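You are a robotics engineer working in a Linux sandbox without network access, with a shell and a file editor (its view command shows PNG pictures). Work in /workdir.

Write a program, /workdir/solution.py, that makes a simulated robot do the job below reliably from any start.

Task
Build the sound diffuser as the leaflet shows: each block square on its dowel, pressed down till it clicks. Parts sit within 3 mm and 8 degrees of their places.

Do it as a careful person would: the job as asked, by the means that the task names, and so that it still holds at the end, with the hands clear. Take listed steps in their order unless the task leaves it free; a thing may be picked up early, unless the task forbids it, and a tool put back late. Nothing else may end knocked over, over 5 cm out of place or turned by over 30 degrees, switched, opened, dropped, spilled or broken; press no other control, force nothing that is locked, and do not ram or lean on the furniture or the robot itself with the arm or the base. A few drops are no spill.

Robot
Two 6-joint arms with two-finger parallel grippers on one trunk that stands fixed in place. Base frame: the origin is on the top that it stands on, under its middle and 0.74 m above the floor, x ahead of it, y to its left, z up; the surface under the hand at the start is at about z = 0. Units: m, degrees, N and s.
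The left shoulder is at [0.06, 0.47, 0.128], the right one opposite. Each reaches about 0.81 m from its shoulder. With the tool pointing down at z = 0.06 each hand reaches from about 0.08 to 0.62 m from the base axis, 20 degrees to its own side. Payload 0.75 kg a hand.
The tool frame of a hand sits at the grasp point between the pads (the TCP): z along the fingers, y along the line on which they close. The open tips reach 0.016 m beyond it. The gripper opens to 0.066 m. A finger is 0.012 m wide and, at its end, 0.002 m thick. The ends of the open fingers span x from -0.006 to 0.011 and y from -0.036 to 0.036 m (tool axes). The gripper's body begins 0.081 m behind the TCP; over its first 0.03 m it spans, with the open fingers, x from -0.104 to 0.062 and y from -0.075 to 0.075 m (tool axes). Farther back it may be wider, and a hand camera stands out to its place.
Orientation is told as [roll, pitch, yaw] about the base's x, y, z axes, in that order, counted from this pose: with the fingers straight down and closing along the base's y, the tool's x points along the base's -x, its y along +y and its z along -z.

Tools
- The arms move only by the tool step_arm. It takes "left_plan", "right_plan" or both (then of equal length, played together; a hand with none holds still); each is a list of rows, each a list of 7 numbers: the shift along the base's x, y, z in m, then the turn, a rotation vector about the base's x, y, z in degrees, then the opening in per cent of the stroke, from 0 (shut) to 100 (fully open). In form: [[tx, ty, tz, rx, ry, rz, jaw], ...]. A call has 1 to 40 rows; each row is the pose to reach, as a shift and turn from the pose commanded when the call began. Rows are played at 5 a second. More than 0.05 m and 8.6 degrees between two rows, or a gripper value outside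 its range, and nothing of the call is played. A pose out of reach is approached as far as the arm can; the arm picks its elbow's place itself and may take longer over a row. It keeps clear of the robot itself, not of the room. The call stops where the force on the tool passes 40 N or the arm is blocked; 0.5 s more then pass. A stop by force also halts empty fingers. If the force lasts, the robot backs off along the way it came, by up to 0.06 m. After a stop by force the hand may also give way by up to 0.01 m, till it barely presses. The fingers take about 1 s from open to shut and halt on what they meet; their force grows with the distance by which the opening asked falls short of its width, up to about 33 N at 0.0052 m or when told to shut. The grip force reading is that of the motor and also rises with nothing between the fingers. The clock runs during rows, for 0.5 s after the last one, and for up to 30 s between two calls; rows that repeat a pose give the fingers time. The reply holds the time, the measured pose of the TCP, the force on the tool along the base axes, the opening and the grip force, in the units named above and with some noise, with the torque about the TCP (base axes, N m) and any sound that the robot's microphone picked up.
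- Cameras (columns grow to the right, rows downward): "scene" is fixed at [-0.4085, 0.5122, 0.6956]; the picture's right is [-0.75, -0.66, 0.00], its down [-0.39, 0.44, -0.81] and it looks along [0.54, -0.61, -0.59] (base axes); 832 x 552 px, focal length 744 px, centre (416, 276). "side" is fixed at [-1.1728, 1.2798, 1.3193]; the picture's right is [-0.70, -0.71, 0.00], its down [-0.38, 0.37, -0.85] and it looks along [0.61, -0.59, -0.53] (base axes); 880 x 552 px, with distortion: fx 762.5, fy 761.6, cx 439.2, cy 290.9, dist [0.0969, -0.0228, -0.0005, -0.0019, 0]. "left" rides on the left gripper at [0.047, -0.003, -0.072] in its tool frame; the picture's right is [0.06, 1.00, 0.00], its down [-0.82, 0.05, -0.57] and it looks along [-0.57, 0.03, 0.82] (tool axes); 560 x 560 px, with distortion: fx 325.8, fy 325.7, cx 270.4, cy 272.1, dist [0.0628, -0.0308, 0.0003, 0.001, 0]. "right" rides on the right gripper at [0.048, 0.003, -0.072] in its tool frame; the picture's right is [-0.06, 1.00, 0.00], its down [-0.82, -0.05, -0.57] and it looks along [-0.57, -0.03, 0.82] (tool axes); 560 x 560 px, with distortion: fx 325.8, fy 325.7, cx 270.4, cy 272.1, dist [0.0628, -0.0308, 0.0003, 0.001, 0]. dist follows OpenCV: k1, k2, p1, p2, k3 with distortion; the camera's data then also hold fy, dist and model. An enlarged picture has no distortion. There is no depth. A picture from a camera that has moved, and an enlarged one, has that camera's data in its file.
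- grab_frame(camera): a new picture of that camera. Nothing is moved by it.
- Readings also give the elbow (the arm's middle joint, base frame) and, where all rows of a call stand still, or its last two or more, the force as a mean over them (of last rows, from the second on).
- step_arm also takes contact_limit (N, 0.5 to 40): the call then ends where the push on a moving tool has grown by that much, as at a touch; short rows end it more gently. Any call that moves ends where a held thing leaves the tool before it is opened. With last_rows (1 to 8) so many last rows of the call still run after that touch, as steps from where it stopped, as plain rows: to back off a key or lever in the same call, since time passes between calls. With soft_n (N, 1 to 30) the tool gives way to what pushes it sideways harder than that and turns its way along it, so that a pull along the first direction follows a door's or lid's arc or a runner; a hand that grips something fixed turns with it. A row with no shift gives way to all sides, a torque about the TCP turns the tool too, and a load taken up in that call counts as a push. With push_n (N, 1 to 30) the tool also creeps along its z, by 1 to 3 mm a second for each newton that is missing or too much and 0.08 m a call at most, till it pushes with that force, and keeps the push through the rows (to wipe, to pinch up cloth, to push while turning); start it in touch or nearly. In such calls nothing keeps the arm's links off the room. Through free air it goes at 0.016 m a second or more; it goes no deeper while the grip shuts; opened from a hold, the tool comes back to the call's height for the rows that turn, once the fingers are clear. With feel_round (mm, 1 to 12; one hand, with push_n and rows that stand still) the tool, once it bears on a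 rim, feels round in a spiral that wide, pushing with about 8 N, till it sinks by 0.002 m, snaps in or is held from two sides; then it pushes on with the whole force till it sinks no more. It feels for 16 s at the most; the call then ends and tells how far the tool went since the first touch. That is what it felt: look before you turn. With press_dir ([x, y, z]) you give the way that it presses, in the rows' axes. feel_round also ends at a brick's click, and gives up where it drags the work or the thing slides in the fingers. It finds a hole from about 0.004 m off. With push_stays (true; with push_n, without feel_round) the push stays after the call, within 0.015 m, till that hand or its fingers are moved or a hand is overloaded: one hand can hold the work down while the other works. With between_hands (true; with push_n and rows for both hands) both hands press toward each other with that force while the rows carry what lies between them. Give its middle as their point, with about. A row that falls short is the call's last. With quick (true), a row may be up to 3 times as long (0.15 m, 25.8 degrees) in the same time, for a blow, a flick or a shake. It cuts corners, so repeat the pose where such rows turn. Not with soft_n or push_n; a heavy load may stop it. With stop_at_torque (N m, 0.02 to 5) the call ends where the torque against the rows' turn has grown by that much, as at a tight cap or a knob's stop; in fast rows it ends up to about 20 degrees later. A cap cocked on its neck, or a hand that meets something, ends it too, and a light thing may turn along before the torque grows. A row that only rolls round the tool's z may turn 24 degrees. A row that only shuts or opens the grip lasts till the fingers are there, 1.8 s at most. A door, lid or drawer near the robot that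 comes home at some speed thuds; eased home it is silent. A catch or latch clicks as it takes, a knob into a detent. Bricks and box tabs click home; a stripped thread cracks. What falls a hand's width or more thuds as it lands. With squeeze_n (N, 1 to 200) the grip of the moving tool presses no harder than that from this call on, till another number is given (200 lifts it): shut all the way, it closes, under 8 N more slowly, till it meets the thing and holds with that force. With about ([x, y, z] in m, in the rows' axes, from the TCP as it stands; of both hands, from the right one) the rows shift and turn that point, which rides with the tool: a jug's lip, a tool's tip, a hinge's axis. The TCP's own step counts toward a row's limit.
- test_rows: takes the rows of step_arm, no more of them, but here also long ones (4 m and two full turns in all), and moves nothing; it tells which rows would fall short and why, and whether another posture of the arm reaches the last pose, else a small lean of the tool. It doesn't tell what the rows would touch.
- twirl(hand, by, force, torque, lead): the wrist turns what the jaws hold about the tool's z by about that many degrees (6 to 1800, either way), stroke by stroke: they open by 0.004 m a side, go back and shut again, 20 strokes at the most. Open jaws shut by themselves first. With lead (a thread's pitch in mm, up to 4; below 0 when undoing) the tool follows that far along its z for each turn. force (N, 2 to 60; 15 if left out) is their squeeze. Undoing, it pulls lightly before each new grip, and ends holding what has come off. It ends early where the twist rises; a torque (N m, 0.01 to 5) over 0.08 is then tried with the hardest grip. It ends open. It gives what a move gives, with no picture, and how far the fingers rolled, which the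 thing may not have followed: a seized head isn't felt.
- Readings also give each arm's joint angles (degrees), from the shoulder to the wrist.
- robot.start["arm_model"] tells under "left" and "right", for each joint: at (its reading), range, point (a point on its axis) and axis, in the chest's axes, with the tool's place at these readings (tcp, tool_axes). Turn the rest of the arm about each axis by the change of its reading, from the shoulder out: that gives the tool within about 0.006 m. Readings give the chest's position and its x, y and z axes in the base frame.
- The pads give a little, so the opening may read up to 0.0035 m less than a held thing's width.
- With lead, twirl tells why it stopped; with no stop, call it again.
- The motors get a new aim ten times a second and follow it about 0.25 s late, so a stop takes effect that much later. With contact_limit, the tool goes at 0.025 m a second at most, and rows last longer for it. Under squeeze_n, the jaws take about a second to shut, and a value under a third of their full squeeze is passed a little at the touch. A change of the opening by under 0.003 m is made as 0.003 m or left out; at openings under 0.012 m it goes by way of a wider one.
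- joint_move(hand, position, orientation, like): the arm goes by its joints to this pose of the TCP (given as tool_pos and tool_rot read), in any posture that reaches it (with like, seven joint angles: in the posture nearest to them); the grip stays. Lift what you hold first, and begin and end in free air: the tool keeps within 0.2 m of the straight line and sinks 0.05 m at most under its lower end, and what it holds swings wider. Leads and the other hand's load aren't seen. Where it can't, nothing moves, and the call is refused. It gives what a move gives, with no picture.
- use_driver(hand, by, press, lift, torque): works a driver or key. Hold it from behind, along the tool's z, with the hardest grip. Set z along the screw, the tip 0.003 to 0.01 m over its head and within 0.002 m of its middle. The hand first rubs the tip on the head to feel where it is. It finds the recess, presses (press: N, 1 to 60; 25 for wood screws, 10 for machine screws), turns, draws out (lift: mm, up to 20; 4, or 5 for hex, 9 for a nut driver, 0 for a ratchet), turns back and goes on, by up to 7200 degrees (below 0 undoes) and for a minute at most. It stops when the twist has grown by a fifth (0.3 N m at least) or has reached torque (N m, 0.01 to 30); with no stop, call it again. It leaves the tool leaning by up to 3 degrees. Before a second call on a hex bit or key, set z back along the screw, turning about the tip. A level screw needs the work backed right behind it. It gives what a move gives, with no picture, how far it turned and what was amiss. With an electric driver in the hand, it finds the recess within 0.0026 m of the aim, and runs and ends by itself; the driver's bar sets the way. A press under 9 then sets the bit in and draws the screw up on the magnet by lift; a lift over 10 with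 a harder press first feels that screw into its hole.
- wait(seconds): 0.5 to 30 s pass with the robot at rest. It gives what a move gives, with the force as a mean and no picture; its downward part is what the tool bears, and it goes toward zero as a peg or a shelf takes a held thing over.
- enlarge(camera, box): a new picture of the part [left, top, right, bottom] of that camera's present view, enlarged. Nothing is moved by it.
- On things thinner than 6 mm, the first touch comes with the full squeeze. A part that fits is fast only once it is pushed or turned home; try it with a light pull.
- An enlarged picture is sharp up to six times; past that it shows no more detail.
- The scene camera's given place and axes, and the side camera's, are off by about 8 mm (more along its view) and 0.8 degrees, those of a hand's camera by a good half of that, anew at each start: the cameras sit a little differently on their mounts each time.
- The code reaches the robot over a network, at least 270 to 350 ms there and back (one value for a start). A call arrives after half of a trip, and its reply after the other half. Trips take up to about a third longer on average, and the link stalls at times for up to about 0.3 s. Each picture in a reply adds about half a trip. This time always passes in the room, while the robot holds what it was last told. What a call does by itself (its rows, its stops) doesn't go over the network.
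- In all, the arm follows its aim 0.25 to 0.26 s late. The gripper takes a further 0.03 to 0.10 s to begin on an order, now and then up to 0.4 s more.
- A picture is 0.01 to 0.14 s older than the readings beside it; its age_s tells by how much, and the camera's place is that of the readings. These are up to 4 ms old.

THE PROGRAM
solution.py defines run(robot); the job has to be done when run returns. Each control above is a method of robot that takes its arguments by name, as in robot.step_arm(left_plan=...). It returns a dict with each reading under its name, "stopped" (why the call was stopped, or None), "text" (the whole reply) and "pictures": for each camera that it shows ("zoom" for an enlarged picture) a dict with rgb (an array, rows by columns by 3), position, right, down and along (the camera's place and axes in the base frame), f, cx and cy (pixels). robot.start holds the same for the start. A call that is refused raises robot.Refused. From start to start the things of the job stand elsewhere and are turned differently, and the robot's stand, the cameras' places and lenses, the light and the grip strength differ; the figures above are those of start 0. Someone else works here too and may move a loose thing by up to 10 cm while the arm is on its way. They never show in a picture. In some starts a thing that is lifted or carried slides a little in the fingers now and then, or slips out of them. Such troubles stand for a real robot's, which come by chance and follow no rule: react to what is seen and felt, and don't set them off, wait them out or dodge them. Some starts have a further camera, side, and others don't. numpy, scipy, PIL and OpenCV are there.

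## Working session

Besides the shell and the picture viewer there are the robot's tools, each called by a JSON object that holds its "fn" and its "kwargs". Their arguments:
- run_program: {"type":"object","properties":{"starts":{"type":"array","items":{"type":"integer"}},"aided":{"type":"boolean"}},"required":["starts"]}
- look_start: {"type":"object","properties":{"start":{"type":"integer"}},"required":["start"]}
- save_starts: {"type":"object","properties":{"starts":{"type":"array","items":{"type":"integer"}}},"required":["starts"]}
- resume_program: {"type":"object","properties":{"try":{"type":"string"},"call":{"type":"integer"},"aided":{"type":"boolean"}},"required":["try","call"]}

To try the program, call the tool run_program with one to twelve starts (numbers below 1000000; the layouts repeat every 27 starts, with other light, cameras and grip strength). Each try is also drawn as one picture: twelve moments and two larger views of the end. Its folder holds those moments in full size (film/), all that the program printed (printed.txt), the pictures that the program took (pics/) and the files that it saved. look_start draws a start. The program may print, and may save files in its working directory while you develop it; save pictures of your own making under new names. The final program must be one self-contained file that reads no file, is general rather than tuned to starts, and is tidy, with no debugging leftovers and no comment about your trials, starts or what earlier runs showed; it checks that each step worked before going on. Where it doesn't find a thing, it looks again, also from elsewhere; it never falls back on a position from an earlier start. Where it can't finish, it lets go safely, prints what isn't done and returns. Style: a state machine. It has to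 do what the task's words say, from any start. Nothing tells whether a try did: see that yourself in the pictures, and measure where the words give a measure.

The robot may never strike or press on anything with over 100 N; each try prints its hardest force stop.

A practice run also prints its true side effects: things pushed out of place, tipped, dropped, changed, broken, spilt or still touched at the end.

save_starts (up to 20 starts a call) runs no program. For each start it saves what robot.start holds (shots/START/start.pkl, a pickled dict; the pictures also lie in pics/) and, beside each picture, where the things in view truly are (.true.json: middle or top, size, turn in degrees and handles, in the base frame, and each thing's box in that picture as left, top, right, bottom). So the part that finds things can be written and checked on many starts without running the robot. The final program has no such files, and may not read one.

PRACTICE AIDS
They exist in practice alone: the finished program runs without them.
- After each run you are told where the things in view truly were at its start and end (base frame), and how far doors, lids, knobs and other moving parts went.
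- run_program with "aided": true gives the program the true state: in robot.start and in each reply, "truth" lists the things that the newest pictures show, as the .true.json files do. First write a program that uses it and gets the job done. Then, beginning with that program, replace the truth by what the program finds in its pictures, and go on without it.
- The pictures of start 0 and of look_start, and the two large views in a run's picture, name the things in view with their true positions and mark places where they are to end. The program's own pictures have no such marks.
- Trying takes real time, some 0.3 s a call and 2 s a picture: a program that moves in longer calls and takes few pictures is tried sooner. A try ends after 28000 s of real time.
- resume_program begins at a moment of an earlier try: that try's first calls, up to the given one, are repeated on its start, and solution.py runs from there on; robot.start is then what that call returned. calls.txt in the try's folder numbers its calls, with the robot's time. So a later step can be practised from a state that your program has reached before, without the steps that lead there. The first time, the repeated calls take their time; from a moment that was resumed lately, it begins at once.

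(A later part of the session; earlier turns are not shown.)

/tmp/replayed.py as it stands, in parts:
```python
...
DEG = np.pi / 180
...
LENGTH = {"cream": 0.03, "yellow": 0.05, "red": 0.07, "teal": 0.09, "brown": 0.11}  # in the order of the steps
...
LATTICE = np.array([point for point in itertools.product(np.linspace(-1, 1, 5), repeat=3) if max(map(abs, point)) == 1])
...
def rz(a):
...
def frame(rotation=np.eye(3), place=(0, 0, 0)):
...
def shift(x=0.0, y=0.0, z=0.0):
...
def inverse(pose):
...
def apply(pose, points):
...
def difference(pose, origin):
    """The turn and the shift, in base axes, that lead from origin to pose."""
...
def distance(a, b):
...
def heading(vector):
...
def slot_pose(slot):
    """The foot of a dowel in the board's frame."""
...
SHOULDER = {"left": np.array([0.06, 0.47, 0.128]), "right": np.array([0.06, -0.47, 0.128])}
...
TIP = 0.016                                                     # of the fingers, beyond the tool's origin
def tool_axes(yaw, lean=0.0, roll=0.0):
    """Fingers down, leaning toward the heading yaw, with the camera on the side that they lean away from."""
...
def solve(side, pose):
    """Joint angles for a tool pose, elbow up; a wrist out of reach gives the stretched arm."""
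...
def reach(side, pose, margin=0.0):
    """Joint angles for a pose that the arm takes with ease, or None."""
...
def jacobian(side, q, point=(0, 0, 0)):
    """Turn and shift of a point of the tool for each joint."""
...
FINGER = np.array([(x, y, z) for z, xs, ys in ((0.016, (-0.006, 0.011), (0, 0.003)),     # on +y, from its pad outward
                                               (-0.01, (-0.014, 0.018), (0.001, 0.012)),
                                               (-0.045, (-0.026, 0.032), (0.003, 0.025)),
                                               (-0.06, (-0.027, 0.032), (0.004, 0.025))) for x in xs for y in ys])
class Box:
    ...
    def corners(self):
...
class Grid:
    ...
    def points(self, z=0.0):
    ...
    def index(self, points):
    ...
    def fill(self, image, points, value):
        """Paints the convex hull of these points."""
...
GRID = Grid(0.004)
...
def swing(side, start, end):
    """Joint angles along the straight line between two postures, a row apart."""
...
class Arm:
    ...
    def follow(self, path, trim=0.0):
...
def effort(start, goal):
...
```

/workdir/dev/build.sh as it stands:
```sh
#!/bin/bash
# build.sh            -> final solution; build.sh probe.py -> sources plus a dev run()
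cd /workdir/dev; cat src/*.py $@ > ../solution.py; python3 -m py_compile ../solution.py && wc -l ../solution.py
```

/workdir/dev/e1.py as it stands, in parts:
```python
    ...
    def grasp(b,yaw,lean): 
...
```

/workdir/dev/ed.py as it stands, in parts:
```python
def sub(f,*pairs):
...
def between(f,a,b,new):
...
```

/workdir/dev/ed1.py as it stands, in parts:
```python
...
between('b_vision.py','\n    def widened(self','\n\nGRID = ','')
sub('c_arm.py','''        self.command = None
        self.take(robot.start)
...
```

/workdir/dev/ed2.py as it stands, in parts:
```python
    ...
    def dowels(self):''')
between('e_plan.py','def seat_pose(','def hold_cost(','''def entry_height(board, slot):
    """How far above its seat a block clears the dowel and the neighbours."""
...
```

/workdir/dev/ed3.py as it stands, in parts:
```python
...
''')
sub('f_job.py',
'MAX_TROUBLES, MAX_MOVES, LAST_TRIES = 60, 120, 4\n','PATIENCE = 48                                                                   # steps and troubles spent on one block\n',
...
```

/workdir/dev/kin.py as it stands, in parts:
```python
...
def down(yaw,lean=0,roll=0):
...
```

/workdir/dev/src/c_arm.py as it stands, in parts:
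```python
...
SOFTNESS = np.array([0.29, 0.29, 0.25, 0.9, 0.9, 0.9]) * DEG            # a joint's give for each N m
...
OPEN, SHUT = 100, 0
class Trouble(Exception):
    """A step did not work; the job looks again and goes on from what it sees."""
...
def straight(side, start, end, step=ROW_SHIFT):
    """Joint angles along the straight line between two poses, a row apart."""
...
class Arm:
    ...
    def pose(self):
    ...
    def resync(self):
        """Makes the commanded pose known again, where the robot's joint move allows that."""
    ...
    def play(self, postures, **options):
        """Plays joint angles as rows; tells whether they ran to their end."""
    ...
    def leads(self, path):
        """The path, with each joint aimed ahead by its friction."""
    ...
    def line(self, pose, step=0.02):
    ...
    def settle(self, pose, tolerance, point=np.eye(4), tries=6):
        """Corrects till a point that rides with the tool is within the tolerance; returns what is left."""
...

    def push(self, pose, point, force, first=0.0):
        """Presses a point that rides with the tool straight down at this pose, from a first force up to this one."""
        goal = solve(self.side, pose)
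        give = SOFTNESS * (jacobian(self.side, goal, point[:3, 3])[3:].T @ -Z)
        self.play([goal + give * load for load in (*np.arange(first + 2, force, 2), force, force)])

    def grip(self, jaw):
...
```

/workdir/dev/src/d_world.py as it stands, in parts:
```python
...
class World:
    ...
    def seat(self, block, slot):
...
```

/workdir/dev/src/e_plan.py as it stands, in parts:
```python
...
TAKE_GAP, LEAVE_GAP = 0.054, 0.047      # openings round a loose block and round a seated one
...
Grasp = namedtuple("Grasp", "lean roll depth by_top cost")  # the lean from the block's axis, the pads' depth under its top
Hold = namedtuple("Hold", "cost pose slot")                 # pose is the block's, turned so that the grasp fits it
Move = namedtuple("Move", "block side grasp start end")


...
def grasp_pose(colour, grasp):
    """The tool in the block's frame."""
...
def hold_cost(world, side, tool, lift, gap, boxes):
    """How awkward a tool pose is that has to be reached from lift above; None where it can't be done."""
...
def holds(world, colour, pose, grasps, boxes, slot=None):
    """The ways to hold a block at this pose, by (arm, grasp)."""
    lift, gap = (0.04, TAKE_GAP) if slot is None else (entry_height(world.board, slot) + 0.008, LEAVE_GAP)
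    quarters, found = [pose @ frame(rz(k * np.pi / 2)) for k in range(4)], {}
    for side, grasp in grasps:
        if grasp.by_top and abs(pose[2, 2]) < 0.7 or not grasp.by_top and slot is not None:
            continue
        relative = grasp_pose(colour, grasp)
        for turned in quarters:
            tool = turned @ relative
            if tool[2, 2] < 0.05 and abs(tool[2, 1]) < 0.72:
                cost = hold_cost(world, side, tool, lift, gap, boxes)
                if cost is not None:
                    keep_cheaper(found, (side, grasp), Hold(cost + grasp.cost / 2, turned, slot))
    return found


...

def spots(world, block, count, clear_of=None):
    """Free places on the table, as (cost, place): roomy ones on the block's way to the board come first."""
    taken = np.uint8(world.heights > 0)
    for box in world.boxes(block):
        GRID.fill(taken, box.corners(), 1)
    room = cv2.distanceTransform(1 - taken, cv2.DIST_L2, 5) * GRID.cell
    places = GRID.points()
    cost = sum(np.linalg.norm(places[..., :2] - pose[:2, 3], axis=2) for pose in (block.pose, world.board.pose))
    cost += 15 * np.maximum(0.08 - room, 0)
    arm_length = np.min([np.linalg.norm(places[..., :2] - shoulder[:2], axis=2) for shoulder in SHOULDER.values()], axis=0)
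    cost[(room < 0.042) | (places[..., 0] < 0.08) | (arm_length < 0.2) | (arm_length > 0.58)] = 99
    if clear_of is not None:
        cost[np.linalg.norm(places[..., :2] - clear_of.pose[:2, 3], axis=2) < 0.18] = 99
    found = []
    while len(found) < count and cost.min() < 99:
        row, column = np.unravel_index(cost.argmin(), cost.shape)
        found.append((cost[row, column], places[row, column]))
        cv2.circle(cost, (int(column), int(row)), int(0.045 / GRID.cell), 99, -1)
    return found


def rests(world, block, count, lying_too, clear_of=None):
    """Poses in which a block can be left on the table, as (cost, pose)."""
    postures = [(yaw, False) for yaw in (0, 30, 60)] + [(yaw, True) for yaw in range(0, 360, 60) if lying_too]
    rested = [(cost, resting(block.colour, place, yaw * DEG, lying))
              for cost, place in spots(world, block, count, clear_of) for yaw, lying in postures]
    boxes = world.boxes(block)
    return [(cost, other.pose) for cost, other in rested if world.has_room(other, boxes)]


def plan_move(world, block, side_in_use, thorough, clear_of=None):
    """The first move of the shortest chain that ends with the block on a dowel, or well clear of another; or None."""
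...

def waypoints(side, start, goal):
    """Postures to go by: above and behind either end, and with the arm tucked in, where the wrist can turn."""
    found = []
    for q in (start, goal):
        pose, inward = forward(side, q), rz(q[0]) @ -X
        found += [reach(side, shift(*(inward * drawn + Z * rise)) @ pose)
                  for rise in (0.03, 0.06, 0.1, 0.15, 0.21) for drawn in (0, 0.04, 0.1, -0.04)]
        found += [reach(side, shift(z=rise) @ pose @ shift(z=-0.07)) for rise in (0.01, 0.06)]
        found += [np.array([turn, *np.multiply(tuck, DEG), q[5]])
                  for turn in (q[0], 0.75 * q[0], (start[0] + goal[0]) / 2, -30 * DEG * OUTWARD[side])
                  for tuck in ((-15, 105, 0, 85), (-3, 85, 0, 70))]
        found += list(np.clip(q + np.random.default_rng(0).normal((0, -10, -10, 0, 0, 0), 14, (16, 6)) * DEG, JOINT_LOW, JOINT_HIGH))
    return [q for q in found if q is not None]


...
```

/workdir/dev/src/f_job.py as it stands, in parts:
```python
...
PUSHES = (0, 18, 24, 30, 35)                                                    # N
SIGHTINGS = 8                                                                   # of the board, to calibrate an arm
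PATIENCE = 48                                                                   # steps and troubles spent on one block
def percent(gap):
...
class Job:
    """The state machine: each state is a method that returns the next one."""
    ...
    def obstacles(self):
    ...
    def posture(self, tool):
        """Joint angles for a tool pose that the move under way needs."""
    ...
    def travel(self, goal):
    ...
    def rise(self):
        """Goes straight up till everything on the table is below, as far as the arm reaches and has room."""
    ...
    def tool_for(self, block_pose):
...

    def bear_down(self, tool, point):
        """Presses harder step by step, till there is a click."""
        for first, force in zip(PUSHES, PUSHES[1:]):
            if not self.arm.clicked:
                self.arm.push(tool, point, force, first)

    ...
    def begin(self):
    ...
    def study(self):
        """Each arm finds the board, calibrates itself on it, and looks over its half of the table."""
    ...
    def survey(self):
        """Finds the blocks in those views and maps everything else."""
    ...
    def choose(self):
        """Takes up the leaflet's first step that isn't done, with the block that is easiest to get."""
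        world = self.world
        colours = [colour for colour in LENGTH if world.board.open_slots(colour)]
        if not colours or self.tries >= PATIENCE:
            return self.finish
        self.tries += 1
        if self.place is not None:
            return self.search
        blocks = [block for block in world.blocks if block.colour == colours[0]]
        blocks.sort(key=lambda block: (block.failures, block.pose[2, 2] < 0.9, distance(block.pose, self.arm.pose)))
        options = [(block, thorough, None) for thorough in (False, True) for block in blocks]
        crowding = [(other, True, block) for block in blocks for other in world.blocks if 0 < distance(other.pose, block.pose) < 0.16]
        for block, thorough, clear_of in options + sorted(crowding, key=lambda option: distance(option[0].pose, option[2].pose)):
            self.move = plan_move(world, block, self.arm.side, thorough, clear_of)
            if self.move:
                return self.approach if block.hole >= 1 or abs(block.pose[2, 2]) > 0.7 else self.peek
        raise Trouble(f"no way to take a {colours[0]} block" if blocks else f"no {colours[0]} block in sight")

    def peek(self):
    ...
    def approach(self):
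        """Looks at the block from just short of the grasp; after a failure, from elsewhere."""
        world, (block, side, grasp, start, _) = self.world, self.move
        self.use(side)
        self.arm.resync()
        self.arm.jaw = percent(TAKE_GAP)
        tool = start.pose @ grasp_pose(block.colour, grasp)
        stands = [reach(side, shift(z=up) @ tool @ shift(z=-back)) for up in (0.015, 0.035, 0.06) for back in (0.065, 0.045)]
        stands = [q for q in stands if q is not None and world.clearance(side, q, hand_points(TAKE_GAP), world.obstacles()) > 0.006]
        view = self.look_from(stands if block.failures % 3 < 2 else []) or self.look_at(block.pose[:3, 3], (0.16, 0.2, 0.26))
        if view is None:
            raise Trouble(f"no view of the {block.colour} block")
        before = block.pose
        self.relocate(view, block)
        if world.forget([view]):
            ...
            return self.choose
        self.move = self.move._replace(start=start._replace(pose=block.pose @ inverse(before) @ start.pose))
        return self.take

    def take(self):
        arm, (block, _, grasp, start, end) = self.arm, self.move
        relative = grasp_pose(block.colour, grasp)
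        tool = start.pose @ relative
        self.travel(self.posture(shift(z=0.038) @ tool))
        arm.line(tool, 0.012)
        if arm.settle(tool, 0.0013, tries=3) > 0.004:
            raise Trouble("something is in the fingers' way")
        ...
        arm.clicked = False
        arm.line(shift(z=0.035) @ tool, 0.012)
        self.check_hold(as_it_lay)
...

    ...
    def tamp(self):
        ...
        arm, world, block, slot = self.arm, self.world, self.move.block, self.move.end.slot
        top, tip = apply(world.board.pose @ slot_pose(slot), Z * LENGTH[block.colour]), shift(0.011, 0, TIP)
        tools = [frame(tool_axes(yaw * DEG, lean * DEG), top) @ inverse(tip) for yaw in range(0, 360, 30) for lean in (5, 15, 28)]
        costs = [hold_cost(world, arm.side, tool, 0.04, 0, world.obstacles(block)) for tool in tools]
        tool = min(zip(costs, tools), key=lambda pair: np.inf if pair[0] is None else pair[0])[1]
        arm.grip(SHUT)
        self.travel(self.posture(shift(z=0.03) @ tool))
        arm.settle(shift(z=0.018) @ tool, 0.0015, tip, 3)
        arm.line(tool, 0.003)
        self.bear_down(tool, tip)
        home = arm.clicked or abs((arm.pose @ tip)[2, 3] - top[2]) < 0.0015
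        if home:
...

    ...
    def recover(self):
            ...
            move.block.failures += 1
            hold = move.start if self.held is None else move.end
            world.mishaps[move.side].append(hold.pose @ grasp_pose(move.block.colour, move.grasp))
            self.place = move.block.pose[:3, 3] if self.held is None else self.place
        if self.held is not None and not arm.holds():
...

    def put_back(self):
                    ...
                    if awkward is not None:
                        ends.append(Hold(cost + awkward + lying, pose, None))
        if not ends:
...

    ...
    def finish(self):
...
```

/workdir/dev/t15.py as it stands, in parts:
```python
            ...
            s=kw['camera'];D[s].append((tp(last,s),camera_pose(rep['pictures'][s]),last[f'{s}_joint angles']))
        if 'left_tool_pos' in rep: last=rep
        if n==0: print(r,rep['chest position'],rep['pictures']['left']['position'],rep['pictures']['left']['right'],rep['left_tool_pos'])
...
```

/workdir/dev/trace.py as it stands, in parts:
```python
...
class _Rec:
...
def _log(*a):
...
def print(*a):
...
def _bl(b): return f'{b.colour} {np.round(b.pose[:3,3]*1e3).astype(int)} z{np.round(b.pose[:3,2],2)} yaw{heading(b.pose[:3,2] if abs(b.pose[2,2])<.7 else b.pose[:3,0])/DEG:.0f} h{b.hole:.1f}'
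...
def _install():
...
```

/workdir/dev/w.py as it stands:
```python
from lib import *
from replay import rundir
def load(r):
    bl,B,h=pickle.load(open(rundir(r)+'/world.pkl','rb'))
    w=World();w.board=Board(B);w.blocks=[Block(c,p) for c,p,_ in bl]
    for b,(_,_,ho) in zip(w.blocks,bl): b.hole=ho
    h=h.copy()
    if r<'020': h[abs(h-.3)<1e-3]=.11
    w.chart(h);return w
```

```bash
cd /workdir/dev; cat ed.py; cp -r src src_v2; python3 - <<'E'
from ed import *
sub('e_plan.py','''Hold = namedtuple("Hold", "cost pose slot")                 # pose is the block's, turned so that the grasp fits it
Move = namedtuple("Move", "block side grasp start end")
''','''Hold = namedtuple("Hold", "cost pose tool slot")            # pose is the block's, turned so that the grasp fits it
Move = namedtuple("Move", "block side grasp start end")     # with no grasp, the block is slid along the table
''')
sub('e_plan.py','Hold(cost + grasp.cost / 2, turned, slot))','Hold(cost + grasp.cost / 2, turned, tool, slot))')
between('e_plan.py','def spots(','def rests(','''def discomfort(world, block):
    """For each cell, by how much it is too cramped for a block, and by how much it is out of the arms' easy reach."""
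    taken = np.uint8(world.heights > 0)
    for box in world.boxes(block):
        GRID.fill(taken, box.corners(), 1)
    room = cv2.distanceTransform(1 - taken, cv2.DIST_L2, 5) * GRID.cell
    places = GRID.points()
    arm_length = np.min([np.linalg.norm(places[..., :2] - shoulder[:2], axis=2) for shoulder in SHOULDER.values()], axis=0)
    return np.maximum(0.08 - room, 0), np.maximum([0.08 - places[..., 0], 0.2 - arm_length, arm_length - 0.58], 0).sum(0)


def spots(world, block, count, clear_of=None):
    """Free places on the table, as (cost, place): roomy ones on the block's way to the board come first."""
    (cramped, remote), places = discomfort(world, block), GRID.points()
    cost = 15 * cramped + sum(np.linalg.norm(places[..., :2] - pose[:2, 3], axis=2) for pose in (block.pose, world.board.pose))
    cost[(cramped > 0.038) | (remote > 0)] = 99
    if clear_of is not None:
        cost[np.linalg.norm(places[..., :2] - clear_of.pose[:2, 3], axis=2) < 0.18] = 99
    found = []
    while len(found) < count and cost.min() < 99:
        row, column = np.unravel_index(cost.argmin(), cost.shape)
        found.append((cost[row, column], places[row, column]))
        cv2.circle(cost, (int(column), int(row)), int(0.045 / GRID.cell), 99, -1)
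    return found


''')
sub('e_plan.py','def waypoints(','''def fingertip(axes):
    """The lowest point of the shut fingers under these tool axes, in the tool's frame."""
    return shift(FINGER[0 if axes[2, 0] > 0 else 2, 0], 0, TIP)


def touches(world, block, point, sides, boxes):
    """The ways to put a shut hand's fingertips on a point of a block's top, as (cost, arm, tool pose), best first."""
    found = []
    for side, yaw, lean, roll in itertools.product(sides, range(0, 360, 30), (-40, -25, -10, 10, 25, 40), (0, -22, 22)):
        axes = tool_axes(yaw * DEG, lean * DEG, roll * DEG)
        tool = frame(axes, point) @ inverse(fingertip(axes))
        cost = hold_cost(world, side, tool, 0.04, 0, boxes)
        if cost is not None:
            found.append((cost + (abs(lean) + abs(roll)) / 100, side, tool))
    return sorted(found, key=lambda touch: touch[0])


def plan_slide(world, block):
    """A move that slides a block toward the open with the fingertips on its top, or None."""
    boxes, body = world.obstacles(block), apply(block.pose, LATTICE * block.half)
    top = body[body[:, 2] > body[:, 2].max() - 0.004]
    least = np.minimum(world.room(body, boxes) - 0.001, 0.008)
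    badness, slides = sum(discomfort(world, block)), []
    for yaw in np.concatenate([np.arange(24) * 15 * DEG, [heading(way * block.pose[:3, k]) for way in (-1, 1) for k in range(3)]]):
        steps = np.arange(0.015, 0.2, 0.015)[:, None] * rz(yaw)[:, 0]
        steps = list(itertools.takewhile(lambda step: (world.room(body + step, boxes) > least).all(), steps))
        slides += [(15 * badness[GRID.index(top + step)].mean() + np.linalg.norm(step), step) for step in steps[2:]]
    ways = touches(world, block, top.mean(0), SHOULDER, boxes)[:60] if body[:, 2].min() < 0.004 and len(top) > 20 else []
    for _, step in sorted(slides, key=lambda slide: slide[0]):
        for cost, side, tool in ways:
            if all(hold_cost(world, side, shift(*step * share) @ tool, 0.04, 0, boxes) is not None for share in (1, 0.5, 0.25, 0.75)):
                return Move(block, side, None, Hold(cost, block.pose, tool, None),
                            Hold(0, shift(*step) @ block.pose, shift(*step) @ tool, None))
    return None


def waypoints(''')
sub('c_arm.py','''    def push(self, pose, point, force, first=0.0):
        """Presses a point that rides with the tool straight down at this pose, from a first force up to this one."""
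        goal = solve(self.side, pose)
        give = SOFTNESS * (jacobian(self.side, goal, point[:3, 3])[3:].T @ -Z)
        self.play([goal + give * load for load in (*np.arange(first + 2, force, 2), force, force)])
''','''    def give(self, q, point):
        """How far the joints have to be aimed ahead for each newton with which a point of the tool presses down."""
        return SOFTNESS * (jacobian(self.side, q, point[:3, 3])[3:].T @ -Z)

    def push(self, pose, point, force, first=0.0):
        """Presses a point that rides with the tool straight down at this pose, from a first force up to this one."""
        goal = solve(self.side, pose)
        give = self.give(goal, point)
        self.play([goal + give * load for load in (*np.arange(first + 2, force, 2), force, force)])

    def rub(self, start, end, point, force):
        """Goes from one pose to another while a point that rides with the tool presses down with this force."""
        path = straight(self.side, start, end, 0.005)
        if not self.play([lead + self.give(q, point) * force for q, lead in zip(path, self.leads(path))]):
            raise Trouble(self.reply["stopped"])
''')
sub('f_job.py','''        options = [(block, thorough, None) for thorough in (False, True) for block in blocks]
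        crowding = [(other, True, block) for block in blocks for other in world.blocks if 0 < distance(other.pose, block.pose) < 0.16]
        for block, thorough, clear_of in options + sorted(crowding, key=lambda option: distance(option[0].pose, option[2].pose)):
            self.move = plan_move(world, block, self.arm.side, thorough, clear_of)
            if self.move:
                return self.approach if block.hole >= 1 or abs(block.pose[2, 2]) > 0.7 else self.peek
        raise Trouble(f"no way to take a {colours[0]} block" if blocks else f"no {colours[0]} block in sight")
''','''        self.move = next(filter(None, plans(world, blocks, self.arm.side)), None)
        if self.move is None:
            raise Trouble(f"no way to take a {colours[0]} block" if blocks else f"no {colours[0]} block in sight")
        return self.approach if self.move.block.hole >= 1 or abs(self.move.block.pose[2, 2]) > 0.7 else self.peek
''')
sub('e_plan.py','def waypoints(','''def plans(world, blocks, side_in_use):
    """Moves that get one of these blocks on, or None, from the plainest to the last resort."""
    yield from (plan_slide(world, block) for block in blocks[:1] if block.failures % 4 == 3)
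    yield from (plan_move(world, block, side_in_use, thorough) for thorough in (False, True) for block in blocks)
    crowding = sorted(itertools.product(world.blocks, blocks), key=lambda pair: distance(pair[0].pose, pair[1].pose))
    yield from (plan_move(world, other, side_in_use, True, block)
                for other, block in crowding if 0 < distance(other.pose, block.pose) < 0.13)
    yield from (plan_slide(world, block) for block in blocks)


def waypoints(''')
sub('f_job.py','''        self.arm.jaw = percent(TAKE_GAP)
        tool = start.pose @ grasp_pose(block.colour, grasp)
        stands = [reach(side, shift(z=up) @ tool @ shift(z=-back)) for up''','''        self.arm.jaw = percent(TAKE_GAP)
        stands = [reach(side, shift(z=up) @ start.tool @ shift(z=-back)) for up''')
sub('f_job.py','''        self.move = self.move._replace(start=start._replace(pose=block.pose @ inverse(before) @ start.pose))
        return self.take

    def take(self):
        arm, (block, _, grasp, start, end) = self.arm, self.move
        relative = grasp_pose(block.colour, grasp)
        tool = start.pose @ relative
        self.travel(self.posture(shift(z=0.038) @ tool))
        arm.line(tool, 0.012)
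        if arm.settle(tool, 0.0013, tries=3) > 0.004:''','''        motion = block.pose @ inverse(before)
        self.move = self.move._replace(start=start._replace(pose=motion @ start.pose, tool=motion @ start.tool))
        return self.take if grasp else self.slide

    def slide(self):
        """Draws a block that can't be taken where it is toward the open, with the fingertips on its top."""
        arm, (block, _, _, start, end) = self.arm, self.move
        tip = fingertip(start.tool)
        self.touch(start.tool, tip)
        arm.push(start.tool, tip, SLIDING)
        arm.rub(start.tool, end.tool, tip, SLIDING)
        arm.line(shift(z=0.04) @ arm.pose, 0.012)
        self.rise()
        arm.grip(percent(TAKE_GAP))
        block.pose, block.failures, self.place = end.pose, 0, end.pose[:3, 3]
        return self.search

    def take(self):
        arm, (block, _, grasp, start, end) = self.arm, self.move
        self.travel(self.posture(shift(z=0.038) @ start.tool))
        arm.line(start.tool, 0.012)
        if arm.settle(start.tool, 0.0013, tries=3) > 0.004:''')
sub('f_job.py','arm.line(shift(z=0.035) @ tool, 0.012)','arm.line(shift(z=0.035) @ start.tool, 0.012)')
sub('f_job.py','''    def bear_down(''','''    def touch(self, tool, tip):
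        """Shuts the fingers and sets their tips down at this pose."""
        self.arm.grip(SHUT)
        self.travel(self.posture(shift(z=0.03) @ tool))
        self.arm.settle(shift(z=0.018) @ tool, 0.0015, tip, 3)
        self.arm.line(tool, 0.003)

    def bear_down(''')
sub('f_job.py','''        top, tip = apply(world.board.pose @ slot_pose(slot), Z * LENGTH[block.colour]), shift(0.011, 0, TIP)
        tools = [frame(tool_axes(yaw * DEG, lean * DEG), top) @ inverse(tip) for yaw in range(0, 360, 30) for lean in (5, 15, 28)]
        costs = [hold_cost(world, arm.side, tool, 0.04, 0, world.obstacles(block)) for tool in tools]
        tool = min(zip(costs, tools), key=lambda pair: np.inf if pair[0] is None else pair[0])[1]
        arm.grip(SHUT)
        self.travel(self.posture(shift(z=0.03) @ tool))
        arm.settle(shift(z=0.018) @ tool, 0.0015, tip, 3)
        arm.line(tool, 0.003)
        self.bear_down(tool, tip)
''','''        top = apply(world.board.pose @ slot_pose(slot), Z * LENGTH[block.colour])
        ways = touches(world, top, [arm.side], world.obstacles(block))
        if not ways:
            raise Trouble(f"no way to press on the {block.colour} block")
        tool = ways[0][2]
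        tip = fingertip(tool)
        self.touch(tool, tip)
        self.bear_down(tool, tip)
''')
sub('e_plan.py','def touches(world, block, point, sides, boxes):\n    """The ways to put a shut hand\'s fingertips on a point of a block\'s top,','def touches(world, point, sides, boxes):\n    """The ways to put a shut hand\'s fingertips on a point,')
sub('e_plan.py','touches(world, block, top.mean(0)','touches(world, top.mean(0)')
sub('e_plan.py','''def fingertip(axes):
    """The lowest point of the shut fingers under these tool axes, in the tool's frame."""
    return shift(FINGER[0 if axes[2, 0] > 0 else 2, 0], 0, TIP)''','''def fingertip(tool):
    """The lowest point of the shut fingers when the tool is turned like this, in the tool's frame."""
    return shift(FINGER[0 if tool[2, 0] > 0 else 2, 0], 0, TIP)''')
sub('f_job.py','''            hold = move.start if self.held is None else move.end
            world.mishaps[move.side].append(hold.pose @ grasp_pose(move.block.colour, move.grasp))
''','''            world.mishaps[move.side].append((move.start if self.held is None else move.end).tool)
''')
sub('f_job.py','Hold(cost + awkward + lying, pose, None)','Hold(cost + awkward + lying, pose, self.tool_for(pose), None)')
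sub('f_job.py','SIGHTINGS = 8 ','SLIDING = 6                                                                     # N on a block that is slid\nSIGHTINGS = 8 ')
E
sed -i 's/f.lean{m.grasp.lean\/DEG:.0f} d{m.grasp.depth\*1e3:.0f}./f"lean{m.grasp.lean\/DEG:.0f} r{m.grasp.roll\/DEG:.0f} d{m.grasp.depth*1e3:.0f}" if m.grasp else "SLIDE"/' trace.py; grep -n SLIDE trace.py | cut -c1-200
cat > t8.py <<'E'
from w import *
def simulate(w,verbose=True):
    side='left';n=0;t0=time.time();notes=[];tries=0
    for colour in LENGTH:
        while True:
            blocks=[b for b in w.blocks if b.colour==colour]
            if not blocks: break
            blocks.sort(key=lambda b:(b.pose[2,2]<.9,))
            m=next(filter(None,plans(w,blocks,side)),None);tries+=1
            if not m or tries>14:
                print('   STUCK' if not m else '   LOOP',[(b.colour,b.pose[:3,3].round(3)) for b in blocks])
                for b in blocks: w.blocks.remove(b)
                tries=0;break
            n+=1;side=m.side;b=m.block
            if not m.grasp: notes.append(f'slide {b.colour} {(b.pose[:2,3]*1e3).round()}>{(m.end.pose[:2,3]*1e3).round()}')
            elif b.colour!=colour: notes.append(f'clear {b.colour}')
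            elif m.grasp.cost>=.5 and not m.grasp.by_top and m.start.cost>.9: notes.append(f'awk{m.start.cost:.1f}')
            if verbose: print(b.colour,(b.pose[:3,3]*1e3).round(),m.side,m.grasp and (round(m.grasp.lean/DEG),round(m.grasp.roll/DEG),round(m.grasp.depth*1e3)),round(m.start.cost,2),round(m.end.cost,2),m.end.slot,(m.end.pose[:3,3]*1e3).round())
            if m.end.slot is None: b.pose=m.end.pose
            else: w.seat(b,m.end.slot);tries=0
    print('moves',n,'seated',len(w.board.seated),'time',round(time.time()-t0),notes,flush=True)
if __name__=='__main__':
  for r in sys.argv[1:]: print(r,end=' ');simulate(load(r),len(sys.argv)==2)
E
export OMP_NUM_THREADS=1 OPENBLAS_NUM_THREADS=1
python3 t8.py 020_start9 020_start11 020_start8 > /tmp/a.txt 2>&1 & python3 t8.py 019_start0 019_start2 019_start3 > /tmp/b.txt 2>&1; wait; cat /tmp/a.txt /tmp/b.txt
```

```text
def sub(f,*pairs):
    p=f if f.startswith('/') else '/workdir/dev/src/'+f;s=open(p).read()
    for a,b in zip(pairs[::2],pairs[1::2]):
        assert s.count(a)==1,(f,a,s.count(a));s=s.replace(a,b)
    open(p,'w').write(s)
def between(f,a,b,new):
    p='/workdir/dev/src/'+f;s=open(p).read();assert s.count(a)==1,(a,s.count(a));i=s.index(a);j=s.index(b,i+len(a)) if b else len(s)
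    open(p,'w').write(s[:i]+new+s[j:])
39:    if r in(j.approach,j.peek): _log('MOVE',_bl(m.block),m.side,f"lean{m.grasp.lean/DEG:.0f} r{m.grasp.roll/DEG:.0f} d{m.grasp.depth*1e3:.0f}" if m.grasp else "SLIDE",round(m.start.cost,2),round(m.
020_start9 moves 39 seated 20 time 50 ['slide cream [ 168. -389.]>[  93. -259.]']
020_start11 moves 40 seated 20 time 55 ['clear brown', 'slide cream [117. 358.]>[ 94. 271.]']
020_start8 moves 39 seated 20 time 45 ['clear brown']
019_start0 moves 43 seated 20 time 76 ['slide teal [485.  -5.]>[473.  39.]', 'awk2.2']
019_start2 moves 41 seated 20 time 67 ['slide red [ 107. -341.]>[ 152. -263.]']
019_start3 moves 41 seated 20 time 77 ['slide brown [490. -60.]>[459. -92.]', 'awk0.9']
```

```bash
cd /workdir/dev; python3 - <<'E'
import pickle
for s in (0,2,3,6,9,11,5): print(s,pickle.load(open(f'../shots/{s}/start.pkl','rb'))['left_tool_pos'])
E
cat > e6.py <<'E'

def _probe(j,robot):
    j.begin();arm=j.arm=j.arms['left'];rng=np.random.default_rng(1);out=[];S=SHOULDER['left'];samples=[]
    while len(samples)<330:
        az=rng.uniform(-100,10)*DEG;z=rng.choice([.02,.035,.05,.08,.12]);R=tool_axes(rng.uniform(0,6.28),rng.uniform(-55,55)*DEG,rng.uniform(-22,22)*DEG*(rng.random()<.4))
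        at=lambda r,z:frame(R,(S[0]+r*np.cos(az),S[1]+r*np.sin(az),z))
        top=reach('left',at(.27,.22));rs=[r for r in np.arange(.23,.085,-.004)]
        rs=list(itertools.takewhile(lambda r:reach('left',at(r,z),-6*DEG) is not None,rs))
        if top is None or len(rs)<18 or abs(top[5]-solve('left',at(.23,z))[5])>1.5: continue
        samples.append((top,[at(.26,(2*.22+z)/3),at(.245,(.22+2*z)/3)]+[at(r,z) for r in rs]))
    while samples:
        top,poses=samples.pop(int(np.argmin([effort(arm.q,s[0]) for s in samples])))
        try:
            arm.follow(swing('left',arm.q,top))
            rows=[[*s[3:].tolist(),*(s[:3]/DEG).tolist(),arm.jaw] for s in (difference(p,arm.command) for p in poses)]
            out.append((poses,robot.test_rows(left_plan=rows)['text'],arm.gap))
        except (Trouble,robot.Refused) as e: out.append((poses,'refused '+str(e),0));arm.resync()
        if len(out)==110: arm.grip(75)
        if len(out)==220: arm.grip(0)
    _pk.dump(out,open('probe.pkl','wb'))
_KEYS=KEYS
def run(robot):
    global _R,_LF,_JOB
    key=min(_KEYS,key=lambda k:np.linalg.norm(np.array(k[0])-robot.start['left_tool_pos']))[1]
    _R=robot if type(robot).__name__=='Replay' else _Rec(robot);_LF=open('trace.txt','w');_install();j=_JOB=Job(_R)
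    if key is None: return _probe(j,robot)
    j.begin();j.study();j.survey();w=j.world
    first=min(w.blocks,key=lambda b:np.linalg.norm(b.pose[:2,3]-key))
    todo=[first]+[[b for b in w.blocks if b.colour==c and b is not first][0] for c in ('cream','yellow','brown')]
    for k,b in enumerate(todo):
        globals()['SLIDING']=(6,4,6,8)[k]
        j.move=plan_slide(w,b)
        if not j.move: _log('no slide',_bl(b));continue
        m=j.move;_log('SLIDE',SLIDING,_bl(b),m.side,m.start.tool[:3,2].round(2),'to',m.end.pose[:3,3]*1e3);state=j.approach
        while state!=j.choose:
            try: state=state()
            except (Trouble,robot.Refused) as e: print(state.__name__,e);state=j.recover
        _log('RESULT',[_bl(x) for x in w.blocks if x.colour==b.colour and distance(x.pose,m.end.pose)<distance(m.start.pose,m.end.pose)+.02])
    j.finish()
E
python3 - <<'E'
import pickle
K={0:(.485,0),2:(.107,-.341),3:(.49,-.06),9:(.168,-.389),11:(.117,.358),6:None}
keys=[(list(pickle.load(open(f'../shots/{s}/start.pkl','rb'))['left_tool_pos']),v) for s,v in K.items()]
s=open('e6.py').read().replace('=KEYS','='+repr(keys));open('e6.py','w').write(s)
E
./build.sh trace.py e6.py
```

```text
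0 [0.3436, 0.0786, 0.2159]
2 [0.2816, 0.063, 0.2707]
3 [0.3449, 0.0695, 0.2162]
6 [0.2873, 0.0007, 0.2156]
9 [0.3363, 0.1068, 0.2165]
11 [0.3302, 0.124, 0.2168]
5 [0.3431, 0.0852, 0.253]
1892 ../solution.py
```

{"fn": "run_program", "kwargs": {"starts": [0,2,6,9,11]}}

```text
start 0: the program ran to its end; ended at 376 s after 168 calls; force stops 0; side effects: none; picture: runs/021_start0/film.png
truly, at the start (base frame, m): dowel board middle [0.336, 0.01, 0.02], turned -90.0 degrees; cream block middle [0.392, 0.184, 0.015], turned 127.0 degrees; cream block middle [0.4, -0.17, 0.015], turned -36.0 degrees; cream block middle [0.121, 0.105, 0.015], turned -60.0 degrees; cream block middle [0.046, -0.321, 0.015], turned -71.0 degrees; yellow block middle [0.451, -0.455, 0.019], turned -12.0 degrees; yellow block middle [0.121, 0.025, 0.019], turned 114.0 degrees; yellow block middle [0.289, -0.156, 0.019], turned -35.0 degrees; yellow block middle [0.217, 0.187, 0.019], turned 126.0 degrees; red block middle [0.123, -0.111, 0.019], turned -164.0 degrees; red block middle [0.498, -0.364, 0.019], turned -50.0 degrees; red block middle [0.356, -0.516, 0.019], turned -156.0 degrees; red block middle [0.221, 0.279, 0.019], turned -41.0 degrees; teal block middle [0.484, -0.003, 0.019], turned -93.0 degrees; teal block middle [0.348, 0.27, 0.019], turned -142.0 degrees; teal block middle [0.258, -0.365, 0.019], turned 51.0 degrees
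truly, at the end (base frame, m): dowel board middle [0.336, 0.01, 0.02], turned -90.0 degrees; cream block middle [0.392, 0.184, 0.015], turned 127.0 degrees; cream block middle [0.4, -0.17, 0.015], turned -36.0 degrees; cream block middle [0.158, 0.181, 0.015], turned -56.0 degrees; cream block middle [0.046, -0.321, 0.015], turned -71.0 degrees; yellow block middle [0.451, -0.455, 0.019], turned -12.0 degrees; yellow block middle [0.121, 0.069, 0.019], turned 114.0 degrees; yellow block middle [0.289, -0.156, 0.019], turned -35.0 degrees; yellow block middle [0.217, 0.187, 0.019], turned 126.0 degrees; red block middle [0.123, -0.111, 0.019], turned -164.0 degrees; red block middle [0.498, -0.364, 0.019], turned -50.0 degrees; red block middle [0.356, -0.516, 0.019], turned -156.0 degrees; red block middle [0.221, 0.279, 0.019], turned -41.0 degrees; teal block middle [0.485, 0.169, 0.019], turned -93.0 degrees; teal block middle [0.348, 0.27, 0.019], turned -142.0 degrees; teal block middle [0.258, -0.365, 0.019], turned 51.0 degrees

start 2: the program ran to its end; ended at 378 s after 165 calls; force stops 0; side effects: none; picture: runs/021_start2/film.png
truly, at the start (base frame, m): dowel board middle [0.331, 0.0, 0.02], turned -92.0 degrees; cream block middle [0.191, -0.153, 0.015], turned -3.0 degrees; cream block middle [0.118, 0.061, 0.015], turned -86.0 degrees; cream block middle [0.333, 0.256, 0.015], turned 176.0 degrees; cream block middle [0.156, -0.232, 0.015], turned 33.0 degrees; yellow block middle [0.098, -0.134, 0.019], turned -39.0 degrees; yellow block middle [0.189, 0.25, 0.019], turned -95.0 degrees; yellow block middle [0.473, -0.458, 0.019], turned 175.0 degrees; yellow block middle [0.119, 0.14, 0.019], turned 72.0 degrees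; red block middle [0.298, -0.222, 0.019], turned -56.0 degrees; red block middle [0.27, -0.447, 0.019], turned 130.0 degrees; red block middle [0.109, -0.337, 0.019], turned 155.0 degrees; red block middle [0.094, 0.272, 0.019], turned -73.0 degrees; teal block middle [0.327, -0.309, 0.019], turned 10.0 degrees; teal block middle [0.337, 0.169, 0.019], turned -12.0 degrees; teal block middle [0.142, -0.027, 0.019], turned -36.0 degrees
truly, at the end (base frame, m): dowel board middle [0.331, 0.0, 0.02], turned -92.0 degrees; cream block middle [0.219, -0.182, 0.015], turned -2.0 degrees; cream block middle [0.118, 0.061, 0.015], turned -86.0 degrees; cream block middle [0.333, 0.256, 0.015], turned 176.0 degrees; cream block middle [0.156, -0.232, 0.015], turned 33.0 degrees; yellow block middle [0.075, -0.171, 0.019], turned -40.0 degrees; yellow block middle [0.189, 0.25, 0.019], turned -95.0 degrees; yellow block middle [0.473, -0.458, 0.019], turned 175.0 degrees; yellow block middle [0.119, 0.14, 0.019], turned 72.0 degrees; red block middle [0.298, -0.222, 0.019], turned -56.0 degrees; red block middle [0.27, -0.447, 0.019], turned 130.0 degrees; red block middle [0.19, -0.317, 0.019], turned 155.0 degrees; red block middle [0.094, 0.272, 0.019], turned -73.0 degrees; teal block middle [0.327, -0.309, 0.019], turned 10.0 degrees; teal block middle [0.337, 0.169, 0.019], turned -12.0 degrees; teal block middle [0.142, -0.027, 0.019], turned -36.0 degrees

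start 6: the program ran to its end; ended at 824 s after 670 calls; force stops 0; side effects: none; picture: runs/021_start6/film.png
truly, at the start (base frame, m): dowel board middle [0.286, 0.01, 0.02], turned -90.0 degrees; cream block middle [0.544, 0.276, 0.015], turned -47.0 degrees; cream block middle [0.221, -0.469, 0.015], turned -62.0 degrees; cream block middle [0.359, 0.283, 0.015], turned 89.0 degrees; cream block middle [0.256, -0.328, 0.015], turned 64.0 degrees; yellow block middle [0.365, -0.483, 0.019], turned -27.0 degrees; yellow block middle [0.13, 0.217, 0.019], turned -143.0 degrees; yellow block middle [0.106, -0.029, 0.019], turned -62.0 degrees; yellow block middle [0.12, 0.129, 0.019], turned 77.0 degrees; red block middle [0.468, -0.455, 0.019], turned 19.0 degrees; red block middle [0.408, -0.155, 0.019], turned 158.0 degrees; red block middle [0.129, -0.266, 0.019], turned -40.0 degrees; red block middle [0.035, 0.223, 0.019], turned -143.0 degrees; teal block middle [0.245, -0.22, 0.019], turned -172.0 degrees; teal block middle [0.442, -0.06, 0.019], turned -95.0 degrees; teal block middle [0.038, -0.258, 0.019], turned 68.0 degrees
truly, at the end (base frame, m): dowel board middle [0.286, 0.01, 0.02], turned -90.0 degrees; cream block middle [0.544, 0.276, 0.015], turned -47.0 degrees; cream block middle [0.221, -0.469, 0.015], turned -62.0 degrees; cream block middle [0.359, 0.283, 0.015], turned 89.0 degrees; cream block middle [0.256, -0.328, 0.015], turned 64.0 degrees; yellow block middle [0.365, -0.483, 0.019], turned -27.0 degrees; yellow block middle [0.13, 0.217, 0.019], turned -143.0 degrees; yellow block middle [0.106, -0.029, 0.019], turned -62.0 degrees; yellow block middle [0.12, 0.129, 0.019], turned 77.0 degrees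; red block middle [0.468, -0.455, 0.019], turned 19.0 degrees; red block middle [0.408, -0.155, 0.019], turned 158.0 degrees; red block middle [0.129, -0.266, 0.019], turned -40.0 degrees; red block middle [0.035, 0.223, 0.019], turned -143.0 degrees; teal block middle [0.245, -0.22, 0.019], turned -172.0 degrees; teal block middle [0.442, -0.06, 0.019], turned -95.0 degrees; teal block middle [0.038, -0.258, 0.019], turned 68.0 degrees

start 9: the program ran to its end; ended at 381 s after 165 calls; force stops 0; side effects: none; picture: runs/021_start9/film.png
truly, at the start (base frame, m): dowel board middle [0.336, 0.01, 0.02], turned -90.0 degrees; cream block middle [0.489, 0.084, 0.015], turned -15.0 degrees; cream block middle [0.171, -0.387, 0.015], turned 73.0 degrees; cream block middle [0.408, 0.166, 0.015], turned 26.0 degrees; cream block middle [0.163, -0.044, 0.015], turned 30.0 degrees; yellow block middle [0.269, -0.476, 0.019], turned -78.0 degrees; yellow block middle [0.437, 0.284, 0.019], turned 91.0 degrees; yellow block middle [0.159, -0.216, 0.019], turned -72.0 degrees; yellow block middle [0.154, 0.058, 0.019], turned 124.0 degrees; red block middle [0.418, -0.346, 0.019], turned 152.0 degrees; red block middle [0.317, -0.352, 0.019], turned 26.0 degrees; red block middle [0.38, -0.444, 0.019], turned 122.0 degrees; red block middle [0.156, 0.296, 0.019], turned 112.0 degrees; teal block middle [0.249, -0.263, 0.019], turned 62.0 degrees; teal block middle [0.607, 0.306, 0.019], turned 143.0 degrees; teal block middle [0.053, -0.15, 0.019], turned 13.0 degrees
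truly, at the end (base frame, m): dowel board middle [0.336, 0.01, 0.02], turned -90.0 degrees; cream block middle [0.489, 0.084, 0.015], turned -15.0 degrees; cream block middle [0.171, -0.387, 0.015], turned 73.0 degrees; cream block middle [0.408, 0.166, 0.015], turned 26.0 degrees; cream block middle [0.133, -0.045, 0.015], turned 32.0 degrees; yellow block middle [0.269, -0.476, 0.019], turned -78.0 degrees; yellow block middle [0.437, 0.284, 0.019], turned 91.0 degrees; yellow block middle [0.159, -0.216, 0.019], turned -72.0 degrees; yellow block middle [0.122, 0.071, 0.019], turned 123.0 degrees; red block middle [0.418, -0.346, 0.019], turned 152.0 degrees; red block middle [0.317, -0.352, 0.019], turned 26.0 degrees; red block middle [0.38, -0.444, 0.019], turned 122.0 degrees; red block middle [0.156, 0.296, 0.019], turned 112.0 degrees; teal block middle [0.249, -0.263, 0.019], turned 62.0 degrees; teal block middle [0.607, 0.306, 0.019], turned 143.0 degrees; teal block middle [0.053, -0.15, 0.019], turned 13.0 degrees

start 11: the program ran to its end; ended at 378 s after 165 calls; force stops 0; side effects: none; picture: runs/021_start11/film.png
truly, at the start (base frame, m): dowel board middle [0.336, 0.06, 0.02], turned -90.0 degrees; cream block middle [0.114, 0.358, 0.015], turned -108.0 degrees; cream block middle [0.183, -0.24, 0.015], turned 136.0 degrees; cream block middle [0.306, 0.352, 0.015], turned 93.0 degrees; cream block middle [0.243, -0.173, 0.015], turned 88.0 degrees; yellow block middle [0.133, -0.057, 0.019], turned -115.0 degrees; yellow block middle [0.154, 0.185, 0.019], turned -146.0 degrees; yellow block middle [0.313, -0.222, 0.019], turned -87.0 degrees; yellow block middle [0.475, 0.251, 0.019], turned -147.0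 degrees; red block middle [0.324, -0.122, 0.019], turned 87.0 degrees; red block middle [0.242, -0.38, 0.019], turned -159.0 degrees; red block middle [0.419, -0.236, 0.019], turned -146.0 degrees; red block middle [0.533, 0.351, 0.019], turned -127.0 degrees; teal block middle [0.462, -0.102, 0.019], turned 127.0 degrees; teal block middle [0.16, 0.062, 0.019], turned -116.0 degrees; teal block middle [0.404, -0.318, 0.019], turned -2.0 degrees
truly, at the end (base frame, m): dowel board middle [0.336, 0.06, 0.02], turned -90.0 degrees; cream block middle [0.114, 0.358, 0.015], turned -108.0 degrees; cream block middle [0.142, -0.253, 0.015], turned 136.0 degrees; cream block middle [0.306, 0.352, 0.015], turned 93.0 degrees; cream block middle [0.243, -0.173, 0.015], turned 88.0 degrees; yellow block middle [0.16, -0.09, 0.019], turned -114.0 degrees; yellow block middle [0.154, 0.185, 0.019], turned -146.0 degrees; yellow block middle [0.313, -0.222, 0.019], turned -87.0 degrees; yellow block middle [0.475, 0.251, 0.019], turned -147.0 degrees; red block middle [0.324, -0.122, 0.019], turned 87.0 degrees; red block middle [0.242, -0.38, 0.019], turned -159.0 degrees; red block middle [0.419, -0.236, 0.019], turned -146.0 degrees; red block middle [0.533, 0.351, 0.019], turned -127.0 degrees; teal block middle [0.462, -0.102, 0.019], turned 127.0 degrees; teal block middle [0.16, 0.062, 0.019], turned -116.0 degrees; teal block middle [0.404, -0.318, 0.019], turned -2.0 degrees
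```

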